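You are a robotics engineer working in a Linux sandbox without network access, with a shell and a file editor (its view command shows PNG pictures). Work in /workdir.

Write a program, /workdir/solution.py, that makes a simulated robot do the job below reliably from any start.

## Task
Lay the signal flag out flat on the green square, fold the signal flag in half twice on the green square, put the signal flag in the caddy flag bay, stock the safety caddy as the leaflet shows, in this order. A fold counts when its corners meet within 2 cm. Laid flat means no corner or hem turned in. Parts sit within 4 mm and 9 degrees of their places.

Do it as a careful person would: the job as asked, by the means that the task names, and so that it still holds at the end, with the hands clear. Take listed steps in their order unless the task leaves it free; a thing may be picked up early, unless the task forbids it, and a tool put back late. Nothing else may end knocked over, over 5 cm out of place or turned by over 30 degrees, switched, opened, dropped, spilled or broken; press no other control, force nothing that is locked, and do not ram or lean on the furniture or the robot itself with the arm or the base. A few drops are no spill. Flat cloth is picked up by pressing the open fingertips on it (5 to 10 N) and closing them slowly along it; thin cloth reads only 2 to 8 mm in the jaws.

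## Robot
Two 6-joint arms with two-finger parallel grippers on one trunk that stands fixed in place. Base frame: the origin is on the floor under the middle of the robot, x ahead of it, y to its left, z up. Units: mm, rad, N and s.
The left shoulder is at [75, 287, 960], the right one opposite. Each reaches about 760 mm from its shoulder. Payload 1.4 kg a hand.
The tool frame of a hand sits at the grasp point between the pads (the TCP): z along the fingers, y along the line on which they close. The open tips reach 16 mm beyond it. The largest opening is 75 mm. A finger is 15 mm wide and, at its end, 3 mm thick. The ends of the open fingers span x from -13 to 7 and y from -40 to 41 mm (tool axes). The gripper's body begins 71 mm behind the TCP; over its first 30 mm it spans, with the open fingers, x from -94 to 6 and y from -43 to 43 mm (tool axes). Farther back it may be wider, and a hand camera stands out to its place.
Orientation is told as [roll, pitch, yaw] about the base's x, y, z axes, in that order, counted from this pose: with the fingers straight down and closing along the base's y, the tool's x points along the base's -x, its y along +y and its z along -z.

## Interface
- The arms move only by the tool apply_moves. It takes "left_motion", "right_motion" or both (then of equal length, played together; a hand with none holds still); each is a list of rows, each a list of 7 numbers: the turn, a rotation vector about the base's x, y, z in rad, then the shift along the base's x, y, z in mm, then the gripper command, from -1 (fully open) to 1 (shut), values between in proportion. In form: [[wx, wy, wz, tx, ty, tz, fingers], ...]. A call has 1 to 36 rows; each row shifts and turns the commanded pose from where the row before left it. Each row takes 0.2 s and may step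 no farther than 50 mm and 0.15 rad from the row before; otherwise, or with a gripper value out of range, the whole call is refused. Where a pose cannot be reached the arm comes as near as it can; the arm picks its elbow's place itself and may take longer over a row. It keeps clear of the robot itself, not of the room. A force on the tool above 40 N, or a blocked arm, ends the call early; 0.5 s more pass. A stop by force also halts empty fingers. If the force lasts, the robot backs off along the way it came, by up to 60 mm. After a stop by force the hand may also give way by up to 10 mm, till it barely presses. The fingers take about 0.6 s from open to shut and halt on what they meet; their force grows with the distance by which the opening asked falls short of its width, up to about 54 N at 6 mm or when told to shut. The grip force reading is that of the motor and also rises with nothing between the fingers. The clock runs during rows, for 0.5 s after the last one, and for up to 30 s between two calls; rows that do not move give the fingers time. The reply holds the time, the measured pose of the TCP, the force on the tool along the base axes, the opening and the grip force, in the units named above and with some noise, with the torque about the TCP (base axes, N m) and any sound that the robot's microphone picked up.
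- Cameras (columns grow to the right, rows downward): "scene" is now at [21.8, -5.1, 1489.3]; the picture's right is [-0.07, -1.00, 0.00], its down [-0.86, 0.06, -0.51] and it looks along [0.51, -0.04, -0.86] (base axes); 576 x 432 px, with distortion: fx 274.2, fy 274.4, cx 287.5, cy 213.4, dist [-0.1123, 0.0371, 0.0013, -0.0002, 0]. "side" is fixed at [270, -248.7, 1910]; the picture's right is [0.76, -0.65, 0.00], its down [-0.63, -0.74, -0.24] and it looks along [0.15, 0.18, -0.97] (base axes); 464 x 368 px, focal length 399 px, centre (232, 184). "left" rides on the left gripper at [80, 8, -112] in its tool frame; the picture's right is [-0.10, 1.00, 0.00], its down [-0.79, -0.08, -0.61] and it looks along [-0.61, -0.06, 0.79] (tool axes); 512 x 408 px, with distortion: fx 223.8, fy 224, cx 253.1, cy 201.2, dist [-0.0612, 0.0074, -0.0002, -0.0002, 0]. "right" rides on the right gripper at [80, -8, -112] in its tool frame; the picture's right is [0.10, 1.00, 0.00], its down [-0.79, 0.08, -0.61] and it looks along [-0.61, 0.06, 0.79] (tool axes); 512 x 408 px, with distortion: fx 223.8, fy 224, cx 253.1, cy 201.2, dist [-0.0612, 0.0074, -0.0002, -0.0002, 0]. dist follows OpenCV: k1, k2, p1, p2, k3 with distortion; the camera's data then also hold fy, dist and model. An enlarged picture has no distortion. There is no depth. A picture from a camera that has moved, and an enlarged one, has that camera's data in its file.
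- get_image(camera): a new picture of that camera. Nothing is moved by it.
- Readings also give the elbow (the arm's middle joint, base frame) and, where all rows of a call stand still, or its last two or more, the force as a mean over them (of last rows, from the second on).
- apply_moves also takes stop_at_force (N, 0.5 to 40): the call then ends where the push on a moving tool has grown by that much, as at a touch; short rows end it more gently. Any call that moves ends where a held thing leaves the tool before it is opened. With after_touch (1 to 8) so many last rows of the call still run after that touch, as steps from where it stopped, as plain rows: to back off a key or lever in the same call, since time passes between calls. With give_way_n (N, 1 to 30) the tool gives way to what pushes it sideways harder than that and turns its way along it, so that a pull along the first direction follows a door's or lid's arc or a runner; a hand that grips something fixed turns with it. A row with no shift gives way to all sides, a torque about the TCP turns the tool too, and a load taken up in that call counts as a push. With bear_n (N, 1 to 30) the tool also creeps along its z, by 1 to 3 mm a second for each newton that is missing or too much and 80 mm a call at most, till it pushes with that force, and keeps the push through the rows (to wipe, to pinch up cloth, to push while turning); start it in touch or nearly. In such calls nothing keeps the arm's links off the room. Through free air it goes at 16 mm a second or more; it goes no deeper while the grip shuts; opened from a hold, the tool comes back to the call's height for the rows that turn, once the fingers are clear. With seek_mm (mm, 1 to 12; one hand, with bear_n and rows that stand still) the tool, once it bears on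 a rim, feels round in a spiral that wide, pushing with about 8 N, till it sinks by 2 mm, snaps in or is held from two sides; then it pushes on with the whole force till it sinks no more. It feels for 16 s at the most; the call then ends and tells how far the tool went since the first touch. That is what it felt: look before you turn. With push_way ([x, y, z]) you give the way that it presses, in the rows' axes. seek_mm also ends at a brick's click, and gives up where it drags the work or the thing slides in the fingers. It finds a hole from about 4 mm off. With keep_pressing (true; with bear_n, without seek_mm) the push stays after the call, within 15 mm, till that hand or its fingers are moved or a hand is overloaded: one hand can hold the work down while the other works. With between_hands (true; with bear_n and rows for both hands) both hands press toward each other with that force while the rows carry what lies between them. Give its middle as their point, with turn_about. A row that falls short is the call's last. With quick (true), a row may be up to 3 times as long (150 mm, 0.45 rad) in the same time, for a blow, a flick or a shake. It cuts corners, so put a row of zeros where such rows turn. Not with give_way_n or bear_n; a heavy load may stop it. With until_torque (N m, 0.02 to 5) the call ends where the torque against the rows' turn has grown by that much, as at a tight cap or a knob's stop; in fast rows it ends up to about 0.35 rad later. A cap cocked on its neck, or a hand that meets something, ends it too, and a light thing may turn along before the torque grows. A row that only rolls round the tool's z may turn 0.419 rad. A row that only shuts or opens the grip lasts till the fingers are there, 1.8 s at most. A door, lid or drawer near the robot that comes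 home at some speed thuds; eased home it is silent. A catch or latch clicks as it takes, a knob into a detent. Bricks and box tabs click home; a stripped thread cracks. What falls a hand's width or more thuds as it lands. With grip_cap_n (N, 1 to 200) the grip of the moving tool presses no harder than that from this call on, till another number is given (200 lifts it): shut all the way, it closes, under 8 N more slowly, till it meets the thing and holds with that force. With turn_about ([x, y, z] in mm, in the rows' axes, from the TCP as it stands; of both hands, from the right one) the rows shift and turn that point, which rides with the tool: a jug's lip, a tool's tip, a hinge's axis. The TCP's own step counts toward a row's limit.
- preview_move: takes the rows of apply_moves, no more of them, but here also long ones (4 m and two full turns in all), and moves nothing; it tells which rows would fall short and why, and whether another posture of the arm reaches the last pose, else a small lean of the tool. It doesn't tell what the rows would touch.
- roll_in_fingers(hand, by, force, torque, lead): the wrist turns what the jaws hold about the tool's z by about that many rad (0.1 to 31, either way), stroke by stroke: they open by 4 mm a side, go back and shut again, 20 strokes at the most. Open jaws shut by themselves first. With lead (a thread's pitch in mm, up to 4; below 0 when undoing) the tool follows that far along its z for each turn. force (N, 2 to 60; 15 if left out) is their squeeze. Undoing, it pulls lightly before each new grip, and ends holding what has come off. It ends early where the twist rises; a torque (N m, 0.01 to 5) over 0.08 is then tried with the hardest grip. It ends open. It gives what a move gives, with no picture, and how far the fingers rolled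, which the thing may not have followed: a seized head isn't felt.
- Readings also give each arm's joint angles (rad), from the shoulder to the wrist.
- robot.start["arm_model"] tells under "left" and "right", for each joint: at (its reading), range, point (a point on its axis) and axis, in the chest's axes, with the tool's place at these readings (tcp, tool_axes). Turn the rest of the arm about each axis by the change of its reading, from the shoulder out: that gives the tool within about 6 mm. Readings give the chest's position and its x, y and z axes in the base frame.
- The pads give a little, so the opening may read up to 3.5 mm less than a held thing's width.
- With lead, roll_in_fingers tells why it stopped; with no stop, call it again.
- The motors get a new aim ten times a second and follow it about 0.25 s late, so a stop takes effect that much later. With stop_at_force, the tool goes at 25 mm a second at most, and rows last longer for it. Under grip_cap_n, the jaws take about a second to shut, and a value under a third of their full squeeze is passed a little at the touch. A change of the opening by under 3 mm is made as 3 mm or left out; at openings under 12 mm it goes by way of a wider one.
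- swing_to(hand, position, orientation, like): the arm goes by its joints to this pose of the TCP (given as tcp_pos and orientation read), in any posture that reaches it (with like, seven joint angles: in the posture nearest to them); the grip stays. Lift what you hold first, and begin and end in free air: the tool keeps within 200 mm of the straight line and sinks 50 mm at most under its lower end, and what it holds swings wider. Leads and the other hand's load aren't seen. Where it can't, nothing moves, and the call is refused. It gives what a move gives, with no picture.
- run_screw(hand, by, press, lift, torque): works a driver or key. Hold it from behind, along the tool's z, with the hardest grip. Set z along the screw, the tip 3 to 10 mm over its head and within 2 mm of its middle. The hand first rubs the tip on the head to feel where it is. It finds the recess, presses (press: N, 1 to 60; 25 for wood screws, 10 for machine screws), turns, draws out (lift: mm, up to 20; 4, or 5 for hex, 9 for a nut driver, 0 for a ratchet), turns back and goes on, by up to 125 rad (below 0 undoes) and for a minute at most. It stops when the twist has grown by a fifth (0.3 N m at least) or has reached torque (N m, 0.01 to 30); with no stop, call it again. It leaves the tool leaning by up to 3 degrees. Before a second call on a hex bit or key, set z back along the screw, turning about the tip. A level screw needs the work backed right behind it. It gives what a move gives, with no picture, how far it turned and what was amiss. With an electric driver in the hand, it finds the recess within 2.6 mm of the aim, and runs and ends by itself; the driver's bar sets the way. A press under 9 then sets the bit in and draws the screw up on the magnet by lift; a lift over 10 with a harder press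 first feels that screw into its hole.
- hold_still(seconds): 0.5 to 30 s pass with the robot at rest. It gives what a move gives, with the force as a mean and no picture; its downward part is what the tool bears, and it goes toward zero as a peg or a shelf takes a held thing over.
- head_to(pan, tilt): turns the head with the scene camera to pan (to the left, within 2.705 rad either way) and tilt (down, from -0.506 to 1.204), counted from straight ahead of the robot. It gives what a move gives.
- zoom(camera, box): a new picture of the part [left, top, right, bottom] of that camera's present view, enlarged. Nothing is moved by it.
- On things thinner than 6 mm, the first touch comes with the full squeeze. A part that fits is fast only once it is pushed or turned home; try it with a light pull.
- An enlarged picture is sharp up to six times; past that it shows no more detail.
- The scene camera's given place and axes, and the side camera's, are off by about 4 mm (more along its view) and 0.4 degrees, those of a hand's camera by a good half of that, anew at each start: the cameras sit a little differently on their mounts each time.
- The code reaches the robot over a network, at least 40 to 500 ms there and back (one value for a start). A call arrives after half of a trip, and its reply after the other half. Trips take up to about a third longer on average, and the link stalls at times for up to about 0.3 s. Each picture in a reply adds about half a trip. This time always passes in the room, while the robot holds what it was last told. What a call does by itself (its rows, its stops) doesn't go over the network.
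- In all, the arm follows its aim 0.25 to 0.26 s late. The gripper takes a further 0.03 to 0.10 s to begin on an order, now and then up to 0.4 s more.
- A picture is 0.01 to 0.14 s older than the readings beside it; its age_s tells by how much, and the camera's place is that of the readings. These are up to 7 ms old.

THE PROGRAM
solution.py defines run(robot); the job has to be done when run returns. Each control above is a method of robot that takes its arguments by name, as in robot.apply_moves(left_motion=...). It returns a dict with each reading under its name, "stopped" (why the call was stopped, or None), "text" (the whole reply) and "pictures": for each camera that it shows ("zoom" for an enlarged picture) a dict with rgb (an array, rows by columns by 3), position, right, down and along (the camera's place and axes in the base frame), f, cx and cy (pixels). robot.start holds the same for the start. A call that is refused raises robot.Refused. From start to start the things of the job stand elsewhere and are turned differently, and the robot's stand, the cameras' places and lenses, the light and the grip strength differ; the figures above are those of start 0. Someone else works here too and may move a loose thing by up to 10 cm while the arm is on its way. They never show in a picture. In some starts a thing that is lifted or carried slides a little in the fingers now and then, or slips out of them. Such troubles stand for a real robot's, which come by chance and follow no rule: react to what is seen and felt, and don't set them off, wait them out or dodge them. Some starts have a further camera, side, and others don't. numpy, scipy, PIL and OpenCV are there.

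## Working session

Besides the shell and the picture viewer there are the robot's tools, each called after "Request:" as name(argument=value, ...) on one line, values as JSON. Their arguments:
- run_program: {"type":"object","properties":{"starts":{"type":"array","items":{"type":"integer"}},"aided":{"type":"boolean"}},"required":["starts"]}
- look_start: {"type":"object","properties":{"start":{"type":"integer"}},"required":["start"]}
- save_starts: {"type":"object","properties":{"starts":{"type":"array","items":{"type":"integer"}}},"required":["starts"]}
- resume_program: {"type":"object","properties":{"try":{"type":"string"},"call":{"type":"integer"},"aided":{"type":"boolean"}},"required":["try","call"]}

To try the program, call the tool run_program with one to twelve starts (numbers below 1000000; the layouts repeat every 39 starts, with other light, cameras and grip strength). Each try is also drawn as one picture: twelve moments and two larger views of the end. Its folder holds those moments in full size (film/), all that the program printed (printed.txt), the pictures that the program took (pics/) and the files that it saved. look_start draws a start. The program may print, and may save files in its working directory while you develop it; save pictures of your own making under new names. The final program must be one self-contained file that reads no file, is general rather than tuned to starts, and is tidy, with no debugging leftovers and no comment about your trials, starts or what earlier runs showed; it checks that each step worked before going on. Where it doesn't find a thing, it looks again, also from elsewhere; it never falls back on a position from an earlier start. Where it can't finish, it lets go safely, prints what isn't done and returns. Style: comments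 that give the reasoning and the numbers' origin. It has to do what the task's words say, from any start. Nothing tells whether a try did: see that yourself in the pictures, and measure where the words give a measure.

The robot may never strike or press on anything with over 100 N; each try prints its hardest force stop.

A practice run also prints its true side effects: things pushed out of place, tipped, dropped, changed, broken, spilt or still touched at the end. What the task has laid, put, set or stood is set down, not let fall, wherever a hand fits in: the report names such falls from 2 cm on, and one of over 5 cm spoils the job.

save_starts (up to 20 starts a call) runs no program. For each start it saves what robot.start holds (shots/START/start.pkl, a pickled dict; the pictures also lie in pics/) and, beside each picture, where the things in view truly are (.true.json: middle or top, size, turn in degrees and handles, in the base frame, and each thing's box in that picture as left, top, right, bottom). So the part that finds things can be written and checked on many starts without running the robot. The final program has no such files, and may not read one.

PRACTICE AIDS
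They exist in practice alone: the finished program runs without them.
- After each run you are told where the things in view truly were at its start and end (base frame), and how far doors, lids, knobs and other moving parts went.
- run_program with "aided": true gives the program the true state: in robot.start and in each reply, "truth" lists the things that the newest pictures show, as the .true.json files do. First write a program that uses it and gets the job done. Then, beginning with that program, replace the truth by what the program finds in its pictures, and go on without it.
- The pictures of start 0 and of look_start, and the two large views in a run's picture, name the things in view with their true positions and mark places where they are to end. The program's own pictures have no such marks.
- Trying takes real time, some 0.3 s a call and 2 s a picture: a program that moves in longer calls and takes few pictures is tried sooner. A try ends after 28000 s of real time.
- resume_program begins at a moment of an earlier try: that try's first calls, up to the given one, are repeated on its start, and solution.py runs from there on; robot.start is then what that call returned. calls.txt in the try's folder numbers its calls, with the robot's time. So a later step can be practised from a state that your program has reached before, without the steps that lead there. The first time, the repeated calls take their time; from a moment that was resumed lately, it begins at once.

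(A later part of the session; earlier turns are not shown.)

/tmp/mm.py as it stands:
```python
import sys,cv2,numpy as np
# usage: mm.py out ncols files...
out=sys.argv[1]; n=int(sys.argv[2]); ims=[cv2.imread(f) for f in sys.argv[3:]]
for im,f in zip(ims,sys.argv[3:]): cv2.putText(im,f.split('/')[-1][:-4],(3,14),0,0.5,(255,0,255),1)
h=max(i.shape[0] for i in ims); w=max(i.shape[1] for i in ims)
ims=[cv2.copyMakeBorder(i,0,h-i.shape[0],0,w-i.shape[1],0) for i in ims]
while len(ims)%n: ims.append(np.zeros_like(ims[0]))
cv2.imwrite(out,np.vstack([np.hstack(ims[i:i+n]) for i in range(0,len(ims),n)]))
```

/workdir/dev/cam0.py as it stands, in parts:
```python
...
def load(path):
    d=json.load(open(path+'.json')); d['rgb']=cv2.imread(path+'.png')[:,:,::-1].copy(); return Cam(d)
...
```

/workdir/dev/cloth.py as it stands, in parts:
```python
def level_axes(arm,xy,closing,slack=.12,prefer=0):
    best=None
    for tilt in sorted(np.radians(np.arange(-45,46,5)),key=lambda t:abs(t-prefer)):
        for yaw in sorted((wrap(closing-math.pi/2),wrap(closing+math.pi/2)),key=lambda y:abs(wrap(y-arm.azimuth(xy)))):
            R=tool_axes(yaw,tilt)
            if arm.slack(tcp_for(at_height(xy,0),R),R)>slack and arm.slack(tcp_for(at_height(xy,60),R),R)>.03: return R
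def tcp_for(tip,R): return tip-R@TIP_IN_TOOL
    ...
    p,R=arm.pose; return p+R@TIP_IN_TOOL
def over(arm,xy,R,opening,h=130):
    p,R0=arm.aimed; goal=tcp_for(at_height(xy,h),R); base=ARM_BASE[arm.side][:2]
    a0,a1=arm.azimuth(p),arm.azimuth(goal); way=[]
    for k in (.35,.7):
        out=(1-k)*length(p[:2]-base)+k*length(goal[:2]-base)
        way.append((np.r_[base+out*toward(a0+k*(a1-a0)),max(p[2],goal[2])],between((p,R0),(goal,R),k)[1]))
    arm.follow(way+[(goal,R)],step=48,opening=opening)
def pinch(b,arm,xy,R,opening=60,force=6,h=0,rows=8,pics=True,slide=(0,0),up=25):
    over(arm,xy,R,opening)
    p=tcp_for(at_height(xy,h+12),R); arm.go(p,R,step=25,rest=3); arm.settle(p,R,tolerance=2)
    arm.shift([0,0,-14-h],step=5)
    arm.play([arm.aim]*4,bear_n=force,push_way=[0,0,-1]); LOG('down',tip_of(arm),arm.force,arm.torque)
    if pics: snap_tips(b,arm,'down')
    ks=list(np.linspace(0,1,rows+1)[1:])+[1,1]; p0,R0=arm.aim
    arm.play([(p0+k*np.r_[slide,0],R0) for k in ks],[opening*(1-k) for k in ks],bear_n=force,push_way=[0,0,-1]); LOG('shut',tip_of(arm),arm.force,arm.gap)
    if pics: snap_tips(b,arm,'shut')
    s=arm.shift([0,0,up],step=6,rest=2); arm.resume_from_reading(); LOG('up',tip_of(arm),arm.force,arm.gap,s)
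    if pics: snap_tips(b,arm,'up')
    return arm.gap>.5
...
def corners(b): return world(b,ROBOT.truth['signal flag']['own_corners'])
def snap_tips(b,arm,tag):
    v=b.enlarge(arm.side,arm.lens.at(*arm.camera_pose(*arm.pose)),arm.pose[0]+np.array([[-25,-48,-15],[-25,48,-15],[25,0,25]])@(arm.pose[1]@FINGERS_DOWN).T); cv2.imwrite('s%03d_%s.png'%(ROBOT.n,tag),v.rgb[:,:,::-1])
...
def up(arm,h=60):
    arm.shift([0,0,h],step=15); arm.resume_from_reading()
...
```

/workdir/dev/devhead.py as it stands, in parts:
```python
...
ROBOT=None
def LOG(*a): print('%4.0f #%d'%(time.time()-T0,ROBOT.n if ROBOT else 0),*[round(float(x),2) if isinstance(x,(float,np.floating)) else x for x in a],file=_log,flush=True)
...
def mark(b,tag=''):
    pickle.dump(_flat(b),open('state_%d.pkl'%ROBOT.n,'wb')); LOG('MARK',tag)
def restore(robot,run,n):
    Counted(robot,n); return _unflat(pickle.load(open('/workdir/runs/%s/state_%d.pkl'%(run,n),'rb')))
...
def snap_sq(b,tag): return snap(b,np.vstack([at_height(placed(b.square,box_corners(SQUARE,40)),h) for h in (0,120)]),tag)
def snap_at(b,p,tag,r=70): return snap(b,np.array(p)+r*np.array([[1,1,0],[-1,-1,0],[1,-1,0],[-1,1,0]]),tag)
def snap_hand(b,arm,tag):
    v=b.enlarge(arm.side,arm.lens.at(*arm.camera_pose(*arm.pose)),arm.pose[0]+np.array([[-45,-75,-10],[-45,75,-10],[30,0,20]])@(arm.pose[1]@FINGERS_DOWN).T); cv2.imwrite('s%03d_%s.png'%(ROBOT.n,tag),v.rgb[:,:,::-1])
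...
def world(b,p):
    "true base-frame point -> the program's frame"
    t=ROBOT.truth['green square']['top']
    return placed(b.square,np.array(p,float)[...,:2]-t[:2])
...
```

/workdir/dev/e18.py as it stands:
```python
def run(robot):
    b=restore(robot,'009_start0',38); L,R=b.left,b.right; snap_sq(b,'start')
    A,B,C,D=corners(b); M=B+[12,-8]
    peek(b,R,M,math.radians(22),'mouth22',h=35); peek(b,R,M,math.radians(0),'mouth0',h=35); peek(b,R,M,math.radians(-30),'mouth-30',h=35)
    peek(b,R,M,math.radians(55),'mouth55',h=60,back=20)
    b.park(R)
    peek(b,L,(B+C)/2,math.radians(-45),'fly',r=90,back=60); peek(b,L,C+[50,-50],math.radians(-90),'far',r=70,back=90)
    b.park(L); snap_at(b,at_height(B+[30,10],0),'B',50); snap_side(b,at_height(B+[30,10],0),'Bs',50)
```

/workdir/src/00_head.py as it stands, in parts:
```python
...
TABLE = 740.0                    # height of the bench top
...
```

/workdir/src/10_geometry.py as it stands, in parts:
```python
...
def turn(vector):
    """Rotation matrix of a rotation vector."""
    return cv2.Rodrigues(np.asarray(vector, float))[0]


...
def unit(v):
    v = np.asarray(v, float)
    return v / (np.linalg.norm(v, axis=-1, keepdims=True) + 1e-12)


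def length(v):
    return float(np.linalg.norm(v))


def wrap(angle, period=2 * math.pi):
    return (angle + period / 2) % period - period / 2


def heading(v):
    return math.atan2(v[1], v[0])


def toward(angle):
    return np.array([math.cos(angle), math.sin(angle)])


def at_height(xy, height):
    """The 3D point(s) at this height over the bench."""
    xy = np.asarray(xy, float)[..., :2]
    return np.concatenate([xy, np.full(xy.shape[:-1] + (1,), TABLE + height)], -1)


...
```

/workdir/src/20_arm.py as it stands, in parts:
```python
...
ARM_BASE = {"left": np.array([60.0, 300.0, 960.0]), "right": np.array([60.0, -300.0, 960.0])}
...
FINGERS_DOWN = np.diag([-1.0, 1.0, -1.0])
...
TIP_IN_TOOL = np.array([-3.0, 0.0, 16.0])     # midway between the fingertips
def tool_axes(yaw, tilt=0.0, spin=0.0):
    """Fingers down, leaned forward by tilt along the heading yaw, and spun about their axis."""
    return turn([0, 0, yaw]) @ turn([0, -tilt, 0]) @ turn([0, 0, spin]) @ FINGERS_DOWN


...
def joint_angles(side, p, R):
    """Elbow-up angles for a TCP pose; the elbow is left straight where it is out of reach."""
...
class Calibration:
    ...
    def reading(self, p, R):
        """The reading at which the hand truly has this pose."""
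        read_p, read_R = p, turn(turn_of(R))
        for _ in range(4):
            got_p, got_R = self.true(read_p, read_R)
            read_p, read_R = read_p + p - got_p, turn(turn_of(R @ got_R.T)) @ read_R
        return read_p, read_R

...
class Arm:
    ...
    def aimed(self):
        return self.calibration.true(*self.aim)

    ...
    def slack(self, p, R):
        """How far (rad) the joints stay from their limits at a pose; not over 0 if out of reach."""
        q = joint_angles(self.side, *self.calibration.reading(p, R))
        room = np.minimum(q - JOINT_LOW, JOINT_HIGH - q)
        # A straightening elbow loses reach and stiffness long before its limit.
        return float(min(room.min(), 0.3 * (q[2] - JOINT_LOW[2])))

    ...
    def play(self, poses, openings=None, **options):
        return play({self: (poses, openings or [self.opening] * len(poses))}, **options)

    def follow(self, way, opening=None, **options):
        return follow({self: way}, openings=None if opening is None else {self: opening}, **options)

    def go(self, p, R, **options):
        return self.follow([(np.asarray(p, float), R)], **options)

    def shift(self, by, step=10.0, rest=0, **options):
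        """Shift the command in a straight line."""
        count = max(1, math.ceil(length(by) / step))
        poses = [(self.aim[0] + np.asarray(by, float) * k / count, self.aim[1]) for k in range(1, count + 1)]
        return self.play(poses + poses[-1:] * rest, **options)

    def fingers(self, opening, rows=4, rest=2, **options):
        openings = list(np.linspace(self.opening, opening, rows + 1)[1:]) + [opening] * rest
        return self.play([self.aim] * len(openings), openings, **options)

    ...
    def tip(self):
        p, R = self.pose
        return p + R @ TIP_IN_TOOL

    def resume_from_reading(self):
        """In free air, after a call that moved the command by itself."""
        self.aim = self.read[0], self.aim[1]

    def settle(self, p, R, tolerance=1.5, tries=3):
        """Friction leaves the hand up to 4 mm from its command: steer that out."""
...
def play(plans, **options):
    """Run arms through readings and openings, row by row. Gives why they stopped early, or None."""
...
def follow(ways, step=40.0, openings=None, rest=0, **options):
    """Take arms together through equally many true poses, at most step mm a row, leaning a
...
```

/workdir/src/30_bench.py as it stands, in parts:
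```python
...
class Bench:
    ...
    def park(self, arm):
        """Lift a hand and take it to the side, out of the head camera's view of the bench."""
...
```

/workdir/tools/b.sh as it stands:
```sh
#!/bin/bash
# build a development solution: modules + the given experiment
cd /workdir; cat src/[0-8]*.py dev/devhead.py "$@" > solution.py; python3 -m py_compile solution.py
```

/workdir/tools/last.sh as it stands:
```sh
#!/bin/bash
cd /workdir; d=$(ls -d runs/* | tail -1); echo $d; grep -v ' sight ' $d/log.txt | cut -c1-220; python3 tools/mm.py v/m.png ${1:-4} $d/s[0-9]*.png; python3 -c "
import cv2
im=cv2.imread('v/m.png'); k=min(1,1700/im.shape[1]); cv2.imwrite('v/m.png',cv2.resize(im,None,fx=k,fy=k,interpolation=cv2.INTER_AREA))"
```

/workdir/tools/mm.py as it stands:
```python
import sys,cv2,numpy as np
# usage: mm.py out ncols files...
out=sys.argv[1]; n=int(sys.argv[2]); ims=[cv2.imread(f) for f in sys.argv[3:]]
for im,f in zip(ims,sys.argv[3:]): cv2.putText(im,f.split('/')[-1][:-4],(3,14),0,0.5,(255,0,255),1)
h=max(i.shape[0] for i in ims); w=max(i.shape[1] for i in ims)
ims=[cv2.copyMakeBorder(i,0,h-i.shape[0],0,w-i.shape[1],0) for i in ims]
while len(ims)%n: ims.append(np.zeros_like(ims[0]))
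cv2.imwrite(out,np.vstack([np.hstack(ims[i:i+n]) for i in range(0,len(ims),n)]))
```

Request:
resume_program(try="009_start0", call=38, aided=true)

```text
start 0: the program ran to its end; ended at 87 s after 14 calls; force stops 0; side effects: signal flag is still touched; picture: runs/025_start0/film.png
truly, at the start (base frame, mm): signal flag middle [485.0, 176.0, 743.0], its own corners [[326.0, 320.0, 740.0], [334.0, 25.0, 740.0], [550.0, 239.0, 741.0], [629.0, 351.0, 740.0]], 74% lying open; green square top [485.0, 215.0, 740.0], turned -90.0 degrees; caddy flag bay top [437.0, -135.0, 744.0], turned -90.0 degrees; signal horn middle [485.0, -342.0, 804.0], turned 43.0 degrees; flashlight middle [572.0, -547.0, 797.0], turned 57.0 degrees; spare plug tube middle [487.0, -420.0, 790.0], turned -137.0 degrees; shear pin tube middle [365.0, -455.0, 775.0], turned -53.0 degrees; large bung middle [425.0, -474.0, 782.0], turned 18.0 degrees; medium bung middle [553.0, -440.0, 776.0], turned -125.0 degrees; small bung middle [420.0, -359.0, 770.0], turned -109.0 degrees; patch tub middle [360.0, -324.0, 778.0], turned -177.0 degrees; safety caddy middle [500.0, -135.0, 760.0], turned -90.0 degrees
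truly, at the end (base frame, mm): signal flag middle [487.0, 177.0, 743.0], its own corners [[325.0, 321.0, 740.0], [335.0, 40.0, 741.0], [564.0, 226.0, 752.0], [628.0, 352.0, 740.0]], 74% lying open; green square top [485.0, 215.0, 740.0], turned -90.0 degrees; caddy flag bay top [437.0, -135.0, 744.0], turned -90.0 degrees; signal horn middle [485.0, -342.0, 804.0], turned 43.0 degrees; flashlight middle [572.0, -547.0, 797.0], turned 57.0 degrees; spare plug tube middle [487.0, -420.0, 790.0], turned -137.0 degrees; shear pin tube middle [365.0, -455.0, 775.0], turned -53.0 degrees; large bung middle [425.0, -474.0, 782.0], turned 18.0 degrees; medium bung middle [553.0, -440.0, 776.0], turned -125.0 degrees; small bung middle [420.0, -359.0, 770.0], turned -109.0 degrees; patch tub middle [360.0, -324.0, 778.0], turned -177.0 degrees; safety caddy middle [500.0, -135.0, 760.0], turned -90.0 degrees
clock: 86.2
left_tcp_pos: [542.2, 187.9, 747.8]
left_orientation: [0.098, -0.033, 0.768]
left_wrist_force: [1.9, 0.3, -1.6]
left_ft_torque: [-0.01, 0.02, -0.02]
left_finger_gap: 74.7
left_grip_force: 0.0
left_joint angles: [0.183, 1.459, 0.0, 0.356, 1.388, 1.655, 0.956]
left_elbow: [337.8, 247.9, 990.0]
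right_tcp_pos: [143.5, -608.2, 982.3]
right_orientation: [0.009, -0.281, -1.227]
right_wrist_force: [0.5, 0.2, 1.0]
right_ft_torque: [0.01, 0.01, -0.04]
right_finger_gap: 75.0
right_grip_force: 0.1
right_joint angles: [-1.312, 0.087, 0.0, 1.714, 1.061, 1.539, -0.08]
right_elbow: [71.2, -340.9, 1222.8]
left joints allow a turn about the tool's z of: [0.0, -1.047]
chest position: [0.1, -0.0, 960.0]
chest axes: [[1.0, 0.0, 0.0], [0.0, 1.0, 0.0], [0.0, 0.0, 1.0]]
head pan, tilt: [-0.12, 1.002]
```

```bash
cd /workdir; tools/last.sh 3
```

```text
runs/025_start0
   1 #39 snap start [[326.0, 320.0, 740.0], [334.0, 25.0, 740.0], [550.0, 239.0, 741.0], [629.0, 351.0, 740.0]] 769.0 0.74
  10 #43 down [519.33 215.4  736.92] [-0.93  0.12  2.92] [-0.02 -0.01 -0.01]
  12 #44 true down [519.57 215.37 736.65] [-0.27 -0.42 -0.01] [ 1.69 -0.56  1.61] [15.37 17.68  6.94] 15 q 
  17 #45 spread [524.15 210.9  736.65] [-3.3  1.7  6.3] [-0.04 -0.01 -0.03] 34.2 [0.161, 1.241, 0.0, 0.764, 1.182, 1.658, 0.93]
  18 #46 true o34 [524.13 210.71 736.61] [-0.3  -0.31  0.5 ] [0.08 0.68 1.78] [15.25 17.76  7.09] 14 q 
  22 #47 spread [533.07 204.44 737.5 ] [0.5 0.3 5.8] [ 0.08  0.08 -0.06] 48.2 [0.169, 1.288, 0.0, 0.665, 1.218, 1.658, 0.935]
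  24 #48 true o48 [532.95 204.5  737.48] [-0.15 -0.29  0.46] [-0.5   0.66  0.81] [15.02 17.89  7.22] 14 q 
  30 #49 spread [536.   199.11 734.53] [1.3 0.  0.5] [-0.04  0.02 -0.01] 61.9 [0.178, 1.346, 0.0, 0.56, 1.271, 1.66, 0.949]
  32 #50 true o62 [541.11 198.34 738.31] [ 0.01 -0.19  0.84] [-2.73  1.59 -0.44] [14.81 18.01  7.28] 16 q 
  37 #51 spread [534.86 195.23 728.28] [ 1.9  0.3 -1.6] [-0.01  0.02 -0.02] 74.7 [0.183, 1.459, 0.0, 0.356, 1.388, 1.655, 0.956]
  38 #52 true o75 [533.63 195.5  729.11] [ 2.22 -5.57  2.05] [-0.03  3.51  9.6 ] [20.   19.35 14.51] 9 q 
```

View /workdir/v/m.png

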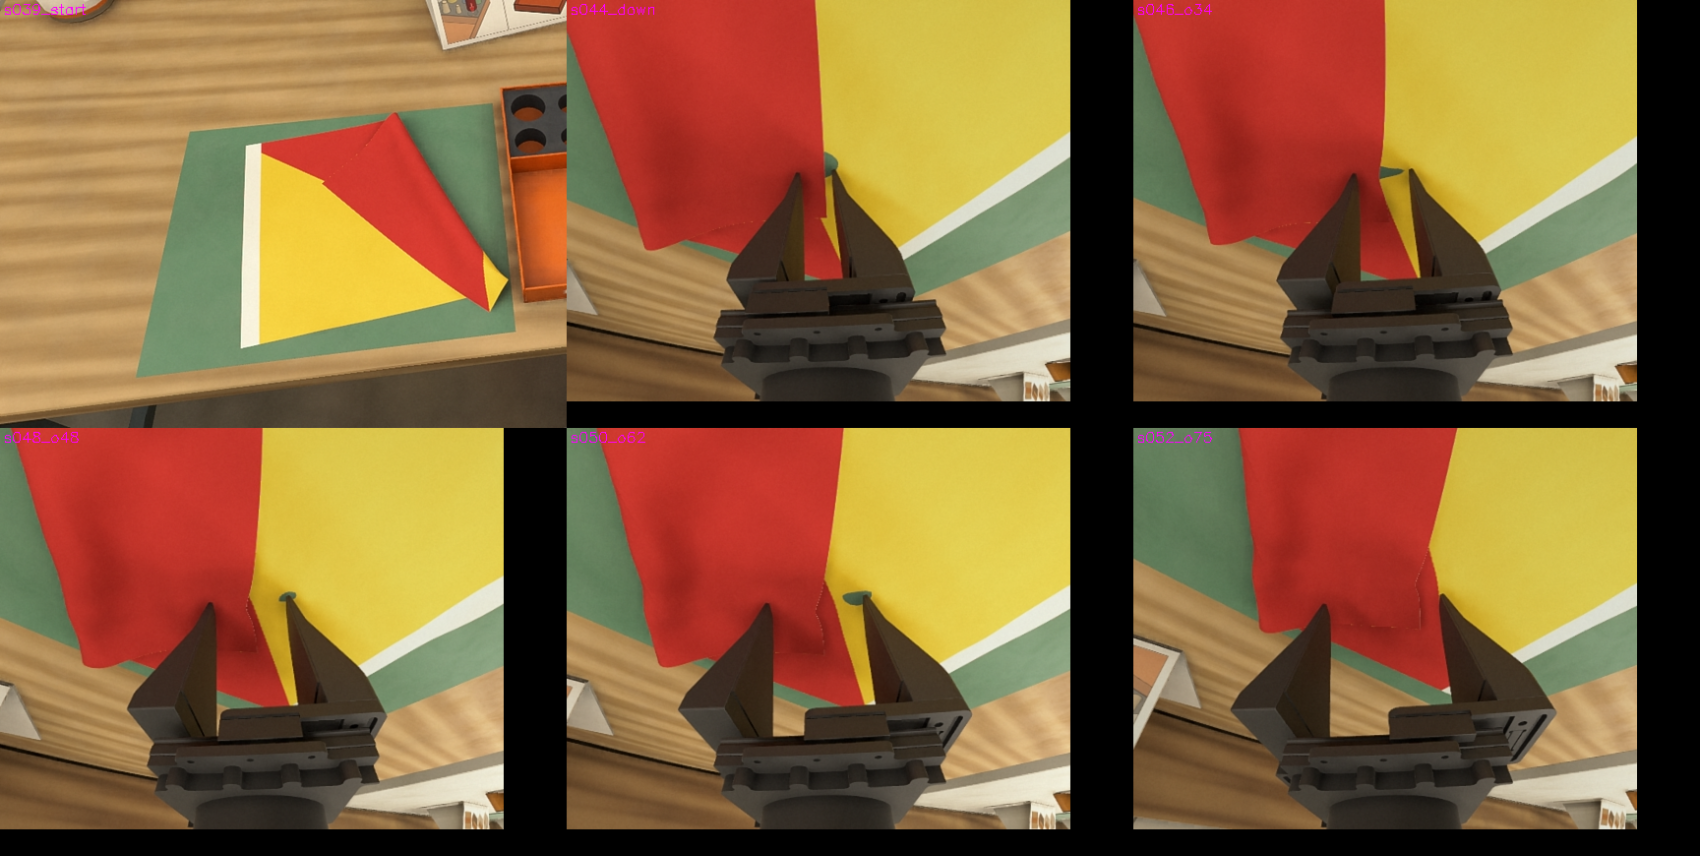

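```bash
cd /workdir; cat > /tmp/f.py <<'EOF'
# finger profile from the hand picture (row by row), to know the wedge's outer side
exec(''.join(open('/workdir/src/'+f).read() for f in ('00_head.py','10_geometry.py','20_arm.py')))
import pickle
# triangulate the flap's near edge from the peek pictures
import glob
for f in sorted(glob.glob('/workdir/runs/023_start0/s0*.pkl')): print(f[-20:],np.round(pickle.load(open(f,'rb'))[0]))
def ray(name,u,v):
    p,R,f,c=pickle.load(open(glob.glob('/workdir/runs/023_start0/s0*_%s.pkl'%name)[0],'rb')); return p,unit(R@np.r_[(np.array([u,v])-c)/f,1])
def tri(rs):
    M=sum(np.eye(3)-np.outer(d,d) for p,d in rs); return np.linalg.solve(M,sum((np.eye(3)-np.outer(d,d))@p for p,d in rs))
def edge(name):
    im=cv2.imread(glob.glob('/workdir/runs/023_start0/s0*_%s.png'%name)[0]); return im.shape
print(edge('mouth22'))
k=512/503.5
print('B',tri([ray('mouth22',(902-567)*k,116*k),ray('mouth0',(1460-1133)*k,94*k),ray('mouth-30',287*k,(514-428)*k),ray('mouth55',(899-567)*k,(570-428)*k)]))
# edge curve: epipolar matching between mouth-30 (straight line) and mouth22 (curve)
cur=[(902,116),(870,137),(835,162),(795,189),(760,210),(725,226),(700,231),(689,226)]
for u,v in cur:
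    best=None
    for t in np.linspace(0,1,200):
        a=ray('mouth22',(u-567)*k,v*k); b=ray('mouth-30',(287+t*(227-287))*k,(514+t*(702-514)-428)*k)
        d=abs(np.cross(a[1],b[1])@(a[0]-b[0]))/length(np.cross(a[1],b[1]))
        if best is None or d<best[0]: best=(d,t,tri([a,b]))
    print(np.round(best[2],1),round(best[0],2),round(best[1],2))
EOF
python3 /tmp/f.py; cat runs/009_start0/log.txt | tail -8 | cut -c1-200
```

```text
rt0/s042_mouth22.pkl [168. -62. 866.]
art0/s046_mouth0.pkl [151.  11. 867.]
t0/s050_mouth-30.pkl [173. 104. 861.]
rt0/s054_mouth55.pkl [ 253. -122.  845.]
_start0/s059_fly.pkl [293. 284. 810.]
_start0/s063_far.pkl [591. 426. 812.]
(410, 512, 3)
B [330.26319311  29.48416101 736.60900074]
[329.8  28.7 737.9] 0.05 0.04
[334.4  24.7 741.1] 0.0 0.22
[339.2  20.3 745.2] 0.06 0.43
[345.   15.1 749.6] 0.07 0.65
[350.4  10.6 752.7] 0.03 0.82
[356.2   6.1 754.8] 0.05 0.96
[361.5   3.  753.8] 0.98 1.0
[364.1   1.5 752.1] 0.67 1.0
  44 #30 sight right [559.45 -99.15 916.63] 321 380 [ 0.16  1.4  -1.53] [-3.21 -1.26 -1.44] [0.28 0.12 0.14]
  47 #32 sight right [435.47  68.15 910.37] 219 242 [ 0.32 -0.62 -0.04] [ 0.99 -2.56  0.06] [0.38 0.24 0.21]
  49 #34 sight right [356.04 -13.62 888.99] 170 176 [-0.44  0.27 -0.32] [ 1.66 -2.28 -0.91] [0.26 0.5  0.55]
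  52 #36 sight right [ 518.76 -134.66  871.46] 155 165 [0.09 0.31 0.11] [ 1.02 -0.94  0.31] [0.32 0.12 0.17]
  56 #38 snap start [[326.0, 320.0, 740.0], [334.0, 25.0, 740.0], [550.0, 239.0, 741.0], [629.0, 351.0, 740.0]] 769.0 0.74
  56 #38 MARK 
  56 #38 [318.54 320.88] [328.99  25.96] [543.21 241.75] [621.27 354.4 ]
  56 #39 snap B [[326.0, 320.0, 740.0], [334.0, 25.0, 740.0], [550.0, 239.0, 741.0], [629.0, 351.0, 740.0]] 769.0 0.74
```

```bash
cd /workdir; cat >> dev/cloth.py <<'EOF'
def scoop(b,arm,edge,head,tilt=40,opening=34,spin=90,depth=9,pics=True):
    R=tool_axes(head,math.radians(tilt),math.radians(spin)); d=toward(head)
    low=TIP_IN_TOOL+[0,np.sign(spin)*(opening/2+2),0]
    at=lambda xy,h: at_height(xy,h)-R@low
    xy=edge-d*14
    over(arm,xy+d*12,R,opening,h=110)
    arm.go(at(xy,12),R,step=25,rest=3); arm.settle(at(xy,12),R,tolerance=2); arm.shift([0,0,-12],step=5)
    arm.play([arm.aim]*4,bear_n=2,push_way=[0,0,-1]); p,Rr=arm.pose; LOG('down',p+Rr@low,arm.force)
    if pics: snap_tips(b,arm,'down')
    go=(edge+d*(depth-2))-(p+Rr@low)[:2]
    s=arm.shift(np.r_[go,0],step=6,rest=1,bear_n=2,push_way=[0,0,-1]); p,Rr=arm.pose; LOG('in',p+Rr@low,arm.force,s)
    if pics: snap_tips(b,arm,'in')
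    arm.resume_from_reading(); arm.fingers(0,rows=6,rest=2); LOG('shut',arm.tip,arm.gap)
    if pics: snap_tips(b,arm,'shut')
    s=arm.shift([0,0,20],step=6,rest=2); LOG('up',arm.tip,arm.gap,s)
    if pics: snap_tips(b,arm,'up')
    return arm.gap>.3
EOF
cat > dev/e21.py <<'EOF'
def run(robot):
    b=restore(robot,'009_start0',38); L,R=b.left,b.right; snap_sq(b,'start')
    A,B,C,D=corners(b); u=unit(D-A); v=np.array([u[1],-u[0]])
    e=toward(math.radians(-40)); ok=scoop(b,R,B+[0,2]+e*25,math.radians(50)); snap_at(b,at_height(B,20),'B',60); mark(b)
    if not ok: return
    d=unit(u+v); pa=A+13*d
    if not pinch(b,L,pa,level_axes(L,pa,heading(d)+math.pi/2),opening=44): return
    snap_sq(b,'held'); mark(b)
EOF
tools/b.sh dev/cloth.py dev/e21.py
```

```text
(no output)
```

Request:
resume_program(try="009_start0", call=38, aided=true)

```text
start 0: the program ran to its end; ended at 89 s after 16 calls; force stops 0; side effects: none; picture: runs/026_start0/film.png
truly, at the start (base frame, mm): signal flag middle [485.0, 176.0, 743.0], its own corners [[326.0, 320.0, 740.0], [334.0, 25.0, 740.0], [550.0, 239.0, 741.0], [629.0, 351.0, 740.0]], 74% lying open; green square top [485.0, 215.0, 740.0], turned -90.0 degrees; caddy flag bay top [437.0, -135.0, 744.0], turned -90.0 degrees; signal horn middle [485.0, -342.0, 804.0], turned 43.0 degrees; flashlight middle [572.0, -547.0, 797.0], turned 57.0 degrees; spare plug tube middle [487.0, -420.0, 790.0], turned -137.0 degrees; shear pin tube middle [365.0, -455.0, 775.0], turned -53.0 degrees; large bung middle [425.0, -474.0, 782.0], turned 18.0 degrees; medium bung middle [553.0, -440.0, 776.0], turned -125.0 degrees; small bung middle [420.0, -359.0, 770.0], turned -109.0 degrees; patch tub middle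 [360.0, -324.0, 778.0], turned -177.0 degrees; safety caddy middle [500.0, -135.0, 760.0], turned -90.0 degrees
truly, at the end (base frame, mm): signal flag middle [485.0, 176.0, 743.0], its own corners [[326.0, 320.0, 740.0], [334.0, 25.0, 740.0], [550.0, 239.0, 741.0], [629.0, 351.0, 740.0]], 74% lying open; green square top [485.0, 215.0, 740.0], turned -90.0 degrees; caddy flag bay top [437.0, -135.0, 744.0], turned -90.0 degrees; signal horn middle [485.0, -342.0, 804.0], turned 43.0 degrees; flashlight middle [572.0, -547.0, 797.0], turned 57.0 degrees; spare plug tube middle [487.0, -420.0, 790.0], turned -137.0 degrees; shear pin tube middle [365.0, -455.0, 775.0], turned -53.0 degrees; large bung middle [425.0, -474.0, 782.0], turned 18.0 degrees; medium bung middle [553.0, -440.0, 776.0], turned -125.0 degrees; small bung middle [420.0, -359.0, 770.0], turned -109.0 degrees; patch tub middle [360.0, -324.0, 778.0], turned -177.0 degrees; safety caddy middle [500.0, -135.0, 760.0], turned -90.0 degrees
```

```bash
cd /workdir; tools/last.sh 5
```

```text
runs/026_start0
   1 #39 snap start [[326.0, 320.0, 740.0], [334.0, 25.0, 740.0], [550.0, 239.0, 741.0], [629.0, 351.0, 740.0]] 769.0 0.74
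   4 #40 STOPPED out of reach
   5 #41 STOPPED out of reach
   6 #42 STOPPED out of reach
   6 #43 STOPPED out of reach
   6 #44 STOPPED out of reach
   8 #46 down [ 402.43 -352.7   941.07] [-0.08 -0.29  0.88]
  10 #48 STOPPED out of reach
  10 #48 in [ 402.31 -351.06  939.47] [-0.1 -1.7  0.9] out of reach
  11 #50 shut [ 390.79 -336.36  938.71] 0.0
  13 #52 up [ 392.65 -336.98  958.56] 0.0 None
  14 #54 snap B [[326.0, 320.0, 740.0], [334.0, 25.0, 740.0], [550.0, 239.0, 741.0], [629.0, 351.0, 740.0]] 769.0 0.74
  14 #54 MARK 
```

View /workdir/v/m.png

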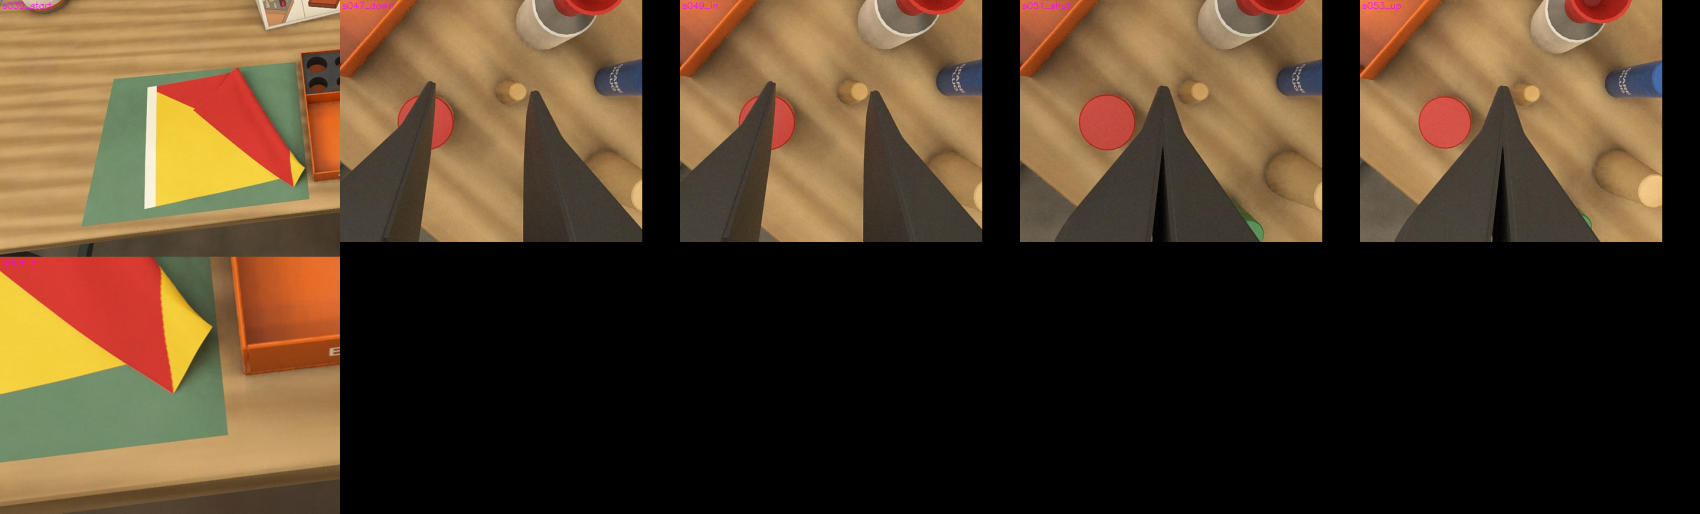

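```bash
cd /workdir; head -3 runs/026_start0/trace.txt | cut -c1-430; grep -h "out of reach" runs/023_start0/trace.txt runs/021_start0/trace.txt | cut -c1-400 | head -5; python3 -c "
import pickle
s=pickle.load(open('shots/0/start.pkl','rb'))
for h in ('right',):
    for j in s['arm_model'][h]['joints'] if isinstance(s['arm_model'][h],dict) and 'joints' in s['arm_model'][h] else s['arm_model'][h]: print(j)
"
```

```text
40 74.4 right 36 {} [384.6, -341.9, 985.5] [0.114, 0.581, -2.379] [1.8, -1.7, 1.0] [-0.02, 0.03, 0.1] 34.4 0.1 None ['right hand out of reach, approached as far as the arm can: row 16 (row 16: joint 6 at its end (1 is at the shoulder); short by 10.0 mm and 0.122 rad)']
41 76.0 right 33 {} [383.8, -341.6, 983.9] [0.125, 0.601, -2.374] [1.3, -1.9, 0.8] [-0.06, 0.02, 0.11] 34.4 0.1 None ['right hand out of reach, approached as far as the arm can: row 1 (row 1: joint 6 at its end (1 is at the shoulder); short by 11.0 mm and 0.07 rad)']
42 77.0 right 3 {} [383.5, -341.0, 984.4] [0.133, 0.602, -2.368] [1.5, -0.8, 0.6] [-0.07, -0.04, 0.1] 34.4 0.1 None ['right hand out of reach, approached as far as the arm can: row 1 (row 1: joint 6 at its end (1 is at the shoulder); short by 11.0 mm and 0.052 rad)']
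41 75.8 right 7 {} [287.6, 0.5, 837.4] [0.007, -0.7, 0.443] [-0.1, -0.3, 1.0] [-0.02, 0.04, 0.05] 75.0 0.1 None ["right hand out of reach, approached as far as the arm can: row 3 (row 3: the arm would meet the robot's body; short by 21.0 mm and 0.0 rad)"]
45 80.1 right 7 {} [281.9, 23.1, 835.8] [0.005, -0.67, 0.051] [1.3, -0.6, 2.6] [-0.01, 0.04, 0.03] 75.0 0.0 None ["right hand out of reach, approached as far as the arm can: row 3 (row 3: the arm would meet the robot's body; short by 21.0 mm and 0.0 rad)"]
49 85.2 right 7 {} [286.6, 47.3, 829.3] [-0.017, -0.642, -0.483] [-0.4, -1.3, 1.0] [0.0, 0.07, 0.0] 75.0 0.1 None ["right hand out of reach, approached as far as the arm can: row 3 (row 3: the arm would meet the robot's body; short by 19.0 mm and 0.0 rad)"]
119 237.1 right 21 {} [411.4, 52.1, 920.5] [0.056, -0.255, -0.049] [-3.0, -3.6, -1.2] [0.0, -0.02, 0.06] 40.2 0.0 None ['right hand out of reach, approached as far as the arm can: row 20 (row 20: the arm would meet the other arm; short by 43.0 mm and 0.052 rad)']
120 238.1 right 10 {} [411.3, 51.8, 920.1] [0.05, -0.253, -0.047] [-3.7, -3.6, -1.2] [0.04, 0.0, 0.02] 40.2 0.0 None ['right hand out of reach, approached as far as the arm can: row 1 (row 1: the arm would meet the other arm; short by 24.0 mm and 0.017 rad)']
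at
range
point
axis
slides
tcp
tool_axes
```

```bash
cd /workdir; python3 - <<'EOF'
s=open('src/20_arm.py').read()
s=s.replace('''    def go(self, p, R, **options):''','''    def sweep(self, start, goal, parts=6):
        """Poses from start to goal on an arc round the arm's base. The wrist joints go
        straight from one angle to the other, so none runs into its limit on the way."""
        ends = []
        for p, R in (start, goal):
            q = joint_angles(self.side, p, R)
            offset = p - ARM_BASE[self.side]
            ends.append(np.r_[heading(offset), length(offset[:2]), p[2], q[0], q[1:4].sum(), q[4:]])
        way = []
        for share in np.arange(1, parts + 1) / parts:
            bearing, out, z, azimuth, pitch, roll, spin = ends[0] + share * (ends[1] - ends[0])
            R = turn([0, 0, azimuth]) @ turn([0, pitch, 0]) @ turn([roll, 0, 0]) @ turn([0, 0, spin])
            way.append((np.r_[ARM_BASE[self.side][:2] + out * toward(bearing), z], R @ FINGERS_DOWN))
        return way

    def go(self, p, R, **options):''')
open('src/20_arm.py','w').write(s)
s=open('dev/cloth.py').read()
a=s.index('def over'); e=s.index('def pinch')
s=s[:a]+'''def over(arm,xy,R,opening,h=130):
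    p,R0=arm.aimed; goal=tcp_for(at_height(xy,h),R)
    return arm.follow(arm.sweep((p,R0),(np.r_[goal[:2],max(goal[2],min(p[2],TABLE+200))],R))+[(goal,R)],step=48,opening=opening)
'''+s[e:]
open('dev/cloth.py','w').write(s)
EOF
cat > dev/e22.py <<'EOF'
def prev(arm,way):
    aim,op=arm.aim,arm.opening
    rows=arm.rows([arm.calibration.reading(*w) for w in way],[30]*len(way)); arm.aim,arm.opening=aim,op
    return ROBOT.preview_move(**{arm.side+'_motion':rows})
def run(robot):
    b=restore(robot,'009_start0',38); L,R=b.left,b.right
    first=True
    for arm,ys in ((R,(-130,-50,30,110,190)),(L,(170,250,330,410))):
      for tilt,spin in ((0,0),(0,90),(0,-90),(30,0),(30,90),(30,-90),(45,90)):
        out=[]
        for y in ys:
            way=[]
            xs=list(range(420,150,-10))
            for x in xs:
                Rr=tool_axes(arm.azimuth(np.array([x,y])),math.radians(tilt),math.radians(spin)); way.append((tcp_for(at_height((x,y),0),Rr),Rr))
            pre=arm.sweep(arm.aimed,way[0],3)
            r=prev(arm,pre+way); t=r['text']
            if first: print(t,list(r)); first=False
            import re
            m=re.search(r'row (\d+): ([^;]*)',t)
            out.append('%d:%s'%(y,(xs[max(0,int(m.group(1))-4)],m.group(2)[-9:]) if m else None))
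        LOG(arm.side,tilt,spin,*out)
EOF
tools/b.sh dev/cloth.py dev/e22.py
```

```text
(no output)
```

Request:
resume_program(try="009_start0", call=38, aided=true)

```text
start 0: the program ran to its end; ended at 88 s after 63 calls; force stops 0; side effects: none; picture: runs/027_start0/film.png
truly, at the start (base frame, mm): signal flag middle [485.0, 176.0, 743.0], its own corners [[326.0, 320.0, 740.0], [334.0, 25.0, 740.0], [550.0, 239.0, 741.0], [629.0, 351.0, 740.0]], 74% lying open; green square top [485.0, 215.0, 740.0], turned -90.0 degrees; caddy flag bay top [437.0, -135.0, 744.0], turned -90.0 degrees; signal horn middle [485.0, -342.0, 804.0], turned 43.0 degrees; flashlight middle [572.0, -547.0, 797.0], turned 57.0 degrees; spare plug tube middle [487.0, -420.0, 790.0], turned -137.0 degrees; shear pin tube middle [365.0, -455.0, 775.0], turned -53.0 degrees; large bung middle [425.0, -474.0, 782.0], turned 18.0 degrees; medium bung middle [553.0, -440.0, 776.0], turned -125.0 degrees; small bung middle [420.0, -359.0, 770.0], turned -109.0 degrees; patch tub middle [360.0, -324.0, 778.0], turned -177.0 degrees; safety caddy middle [500.0, -135.0, 760.0], turned -90.0 degrees
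truly, at the end (base frame, mm): signal flag middle [485.0, 176.0, 743.0], its own corners [[326.0, 320.0, 740.0], [334.0, 25.0, 740.0], [550.0, 239.0, 741.0], [629.0, 351.0, 740.0]], 74% lying open; green square top [485.0, 215.0, 740.0], turned -90.0 degrees; caddy flag bay top [437.0, -135.0, 744.0], turned -90.0 degrees; signal horn middle [485.0, -342.0, 804.0], turned 43.0 degrees; flashlight middle [572.0, -547.0, 797.0], turned 57.0 degrees; spare plug tube middle [487.0, -420.0, 790.0], turned -137.0 degrees; shear pin tube middle [365.0, -455.0, 775.0], turned -53.0 degrees; large bung middle [425.0, -474.0, 782.0], turned 18.0 degrees; medium bung middle [553.0, -440.0, 776.0], turned -125.0 degrees; small bung middle [420.0, -359.0, 770.0], turned -109.0 degrees; patch tub middle [360.0, -324.0, 778.0], turned -177.0 degrees
right hand would fall short: row 25, 26, 27, 28, 29, 30 (row 25: the arm would meet the robot's body; short by 6.0 mm and 0.017 rad; no clear posture reaches the last pose from here) ['stopped', 'text', 'right hand would fall short', 'truth', 'pictures']
```

```bash
cd /workdir; cat $(ls -d runs/* | tail -1)/log.txt
```

```text
   3 #43 right 0 0 -130:(210, "ot's body") -50:(210, "ot's body") 30:(210, "ot's body") 110:(420, 's posture') 190:(420, 's posture')
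   5 #48 right 0 90 -130:(260, "ot's body") -50:(270, "ot's body") 30:(270, "ot's body") 110:(420, 's posture') 190:(420, 's posture')
   7 #53 right 0 -90 -130:(200, "ot's body") -50:(190, "ot's body") 30:(190, "ot's body") 110:(420, 's posture') 190:(420, 's posture')
  10 #58 right 30 0 -130:(280, "ot's body") -50:(240, "ot's body") 30:(230, "ot's body") 110:(230, "ot's body") 190:(230, "ot's body")
  12 #63 right 30 90 -130:(290, "ot's body") -50:(290, "ot's body") 30:(280, "ot's body") 110:(280, "ot's body") 190:(280, "ot's body")
  14 #68 right 30 -90 -130:(290, "ot's body") -50:(300, "ot's body") 30:(290, "ot's body") 110:(290, "ot's body") 190:(280, "ot's body")
  16 #73 right 45 90 -130:(310, "ot's body") -50:(300, "ot's body") 30:(290, "ot's body") 110:(280, "ot's body") 190:(280, "ot's body")
  17 #77 left 0 0 170:(190, "ot's body") 250:(180, "ot's body") 330:(180, "ot's body") 410:(180, "ot's body")
  19 #81 left 0 90 170:(190, "ot's body") 250:(200, "ot's body") 330:(220, "ot's body") 410:(230, "ot's body")
  20 #85 left 0 -90 170:(240, "ot's body") 250:(230, "ot's body") 330:(210, "ot's body") 410:(200, "ot's body")
  21 #89 left 30 0 170:(280, "ot's body") 250:(300, "ot's body") 330:(300, "ot's body") 410:(290, "ot's body")
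  23 #93 left 30 90 170:(260, "ot's body") 250:(250, "ot's body") 330:(250, 'shoulder)') 410:(250, "ot's body")
  24 #97 left 30 -90 170:(250, "ot's body") 250:(240, 'shoulder)') 330:(240, 'shoulder)') 410:(230, "ot's body")
  25 #101 left 45 90 170:(280, "ot's body") 250:(290, 'shoulder)') 330:(290, 'shoulder)') 410:(290, "ot's body")
```

```bash
cd /workdir; cat > dev/e23.py <<'EOF'
def run(robot):
    b=restore(robot,'009_start0',38); L,R=b.left,b.right; snap_sq(b,'start')
    A,B,C,D=corners(b); u=unit(D-A); v=np.array([u[1],-u[0]])
    d=unit(u+v); pa=A+13*d; RL=level_axes(L,pa,heading(d)+math.pi/2)
    if not pinch(b,L,pa,RL,opening=44,up=20): return
    mark(b)
    L.follow([(tcp_for(at_height(pa+d*s,h),RL),RL) for s,h in ((25,45),(60,45),(85,22))],step=10,rest=1); snap_tips(b,L,'over'); mark(b)
    L.fingers(30); snap_tips(b,L,'open'); up(L,80); snap_tips(b,L,'up')
    b.park(L); snap_at(b,at_height(A+d*50,0),'A',70); snap_sq(b,'end'); mark(b)
EOF
tools/b.sh dev/cloth.py dev/e23.py
```

```text
(no output)
```

Request:
resume_program(try="009_start0", call=38, aided=true)

```text
start 0: the program ran to its end; ended at 106 s after 19 calls; force stops 0; side effects: none; picture: runs/028_start0/film.png
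truly, at the start (base frame, mm): signal flag middle [485.0, 176.0, 743.0], its own corners [[326.0, 320.0, 740.0], [334.0, 25.0, 740.0], [550.0, 239.0, 741.0], [629.0, 351.0, 740.0]], 74% lying open; green square top [485.0, 215.0, 740.0], turned -90.0 degrees; caddy flag bay top [437.0, -135.0, 744.0], turned -90.0 degrees; signal horn middle [485.0, -342.0, 804.0], turned 43.0 degrees; flashlight middle [572.0, -547.0, 797.0], turned 57.0 degrees; spare plug tube middle [487.0, -420.0, 790.0], turned -137.0 degrees; shear pin tube middle [365.0, -455.0, 775.0], turned -53.0 degrees; large bung middle [425.0, -474.0, 782.0], turned 18.0 degrees; medium bung middle [553.0, -440.0, 776.0], turned -125.0 degrees; small bung middle [420.0, -359.0, 770.0], turned -109.0 degrees; patch tub middle [360.0, -324.0, 778.0], turned -177.0 degrees; safety caddy middle [500.0, -135.0, 760.0], turned -90.0 degrees
truly, at the end (base frame, mm): signal flag middle [484.0, 177.0, 745.0], its own corners [[352.0, 301.0, 746.0], [333.0, 27.0, 740.0], [550.0, 241.0, 741.0], [626.0, 352.0, 740.0]], 70% lying open; green square top [485.0, 215.0, 740.0], turned -90.0 degrees; caddy flag bay top [437.0, -135.0, 744.0], turned -90.0 degrees; signal horn middle [485.0, -342.0, 804.0], turned 43.0 degrees; flashlight middle [572.0, -547.0, 797.0], turned 57.0 degrees; spare plug tube middle [487.0, -420.0, 790.0], turned -137.0 degrees; shear pin tube middle [365.0, -455.0, 775.0], turned -53.0 degrees; large bung middle [425.0, -474.0, 782.0], turned 18.0 degrees; medium bung middle [553.0, -440.0, 776.0], turned -125.0 degrees; small bung middle [420.0, -359.0, 770.0], turned -109.0 degrees; patch tub middle [360.0, -324.0, 778.0], turned -177.0 degrees
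```

```bash
cd /workdir; rm $(ls -d runs/* | tail -1)/s039*; tools/last.sh 4
```

```text
runs/028_start0
   1 #39 snap start [[326.0, 320.0, 740.0], [334.0, 25.0, 740.0], [550.0, 239.0, 741.0], [629.0, 351.0, 740.0]] 769.0 0.74
   9 #43 down [326.28 311.47 734.8 ] [0.21 0.02 9.07] [-0.43  0.    0.04]
  22 #45 shut [326.38 311.55 735.33] [ 0.56 -0.98  7.  ] 1.0
  32 #47 up [328.35 310.73 752.35] [ 0.24 -0.14 -1.05] 1.0 None
  33 #48 MARK 
  46 #50 MARK 
  77 #56 snap A [[352.0, 301.0, 746.0], [333.0, 27.0, 740.0], [550.0, 241.0, 741.0], [626.0, 352.0, 740.0]] 770.0 0.7
  78 #57 snap end [[352.0, 301.0, 746.0], [333.0, 27.0, 740.0], [550.0, 241.0, 741.0], [626.0, 352.0, 740.0]] 770.0 0.7
  78 #57 MARK 
```

View /workdir/v/m.png

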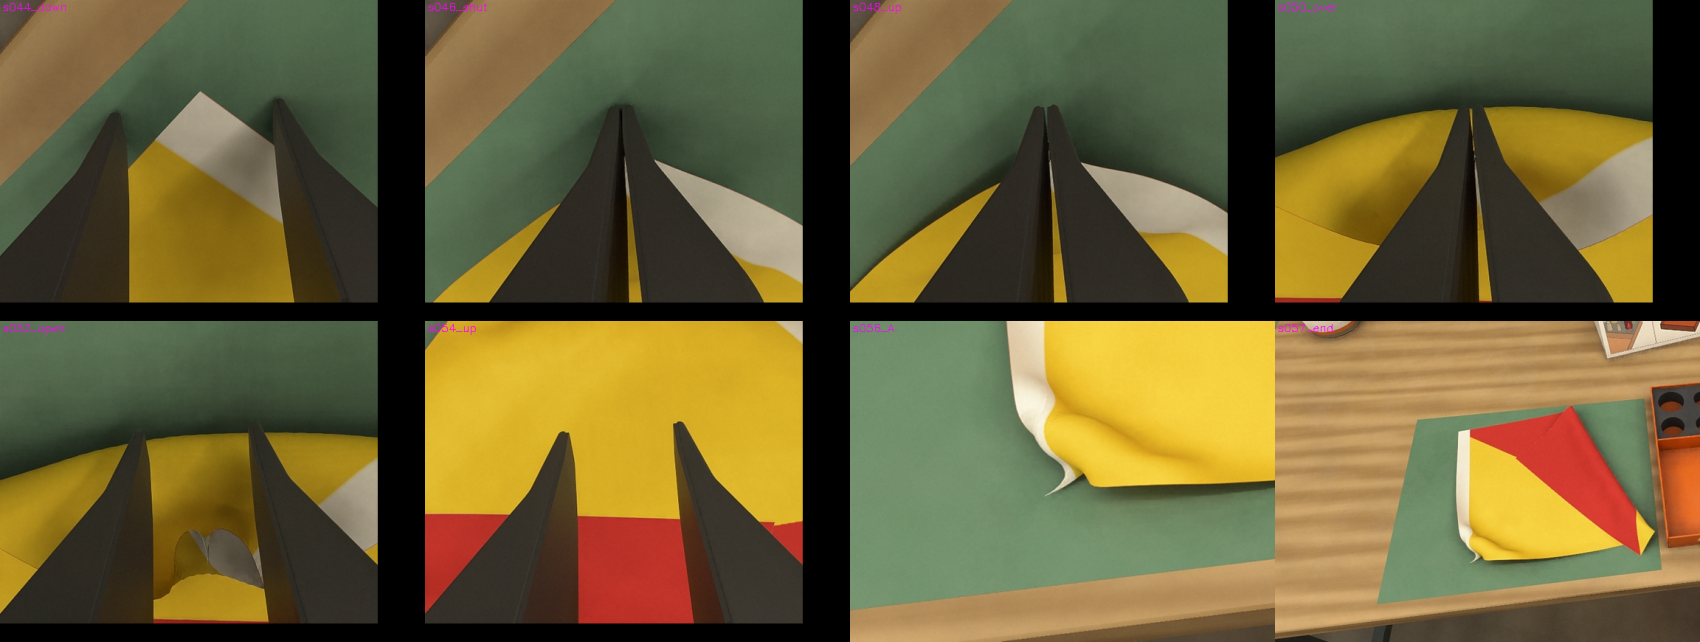

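```bash
cd /workdir; cat >> dev/cloth.py <<'EOF'
def way_axes(arm,pts,closing,prefer=0,slack=.13):
    for tilt in sorted(np.radians(np.arange(-45,46,5)),key=lambda t:abs(t-prefer)):
        for yaw in sorted((wrap(closing-math.pi/2),wrap(closing+math.pi/2)),key=lambda y:abs(wrap(y-arm.azimuth(pts[0])))):
            R=tool_axes(yaw,tilt)
            if all(arm.slack(tcp_for(at_height(p,5),R),R)>slack for p in pts): return R
def hover_stroke(b,arm,a,e,h,opening=70,R=None,pics=0,step=8):
    d=unit(e-a); R=way_axes(arm,[a,e],heading(d)+math.pi/2) if R is None else R
    over(arm,a,R,opening,h=60)
    p=tcp_for(at_height(a,h),R); arm.go(p,R,step=20,rest=2); arm.settle(p,R,tolerance=2); LOG('from',arm.tip)
    n=max(1,pics)
    for k in range(1,n+1):
        p0,R0=arm.aimed; arm.go(p0+np.r_[(e-a)/n,TABLE+h-arm.tip[2]],R,step=step); LOG('at',arm.tip)
        if pics: snap_hand(b,arm,'st')
    arm.go(arm.aimed[0]+[0,0,70],R)
EOF
cat > dev/e24.py <<'EOF'
def run(robot):
    b=restore(robot,'009_start0',38); L,R=b.left,b.right; snap_sq(b,'start')
    P0,P1=world(b,[[355,7],[647,133]]); f=unit(P1-P0); n=np.array([f[1],-f[0]])
    m=P0+f*205
    hover_stroke(b,L,m-n*65,m+n*55,3,pics=4); b.park(L); snap_sq(b,'one'); mark(b)
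    hover_stroke(b,L,m-n*50,m+n*70,3,pics=2); b.park(L); snap_sq(b,'two'); mark(b)
EOF
tools/b.sh dev/cloth.py dev/e24.py
```

```text
(no output)
```

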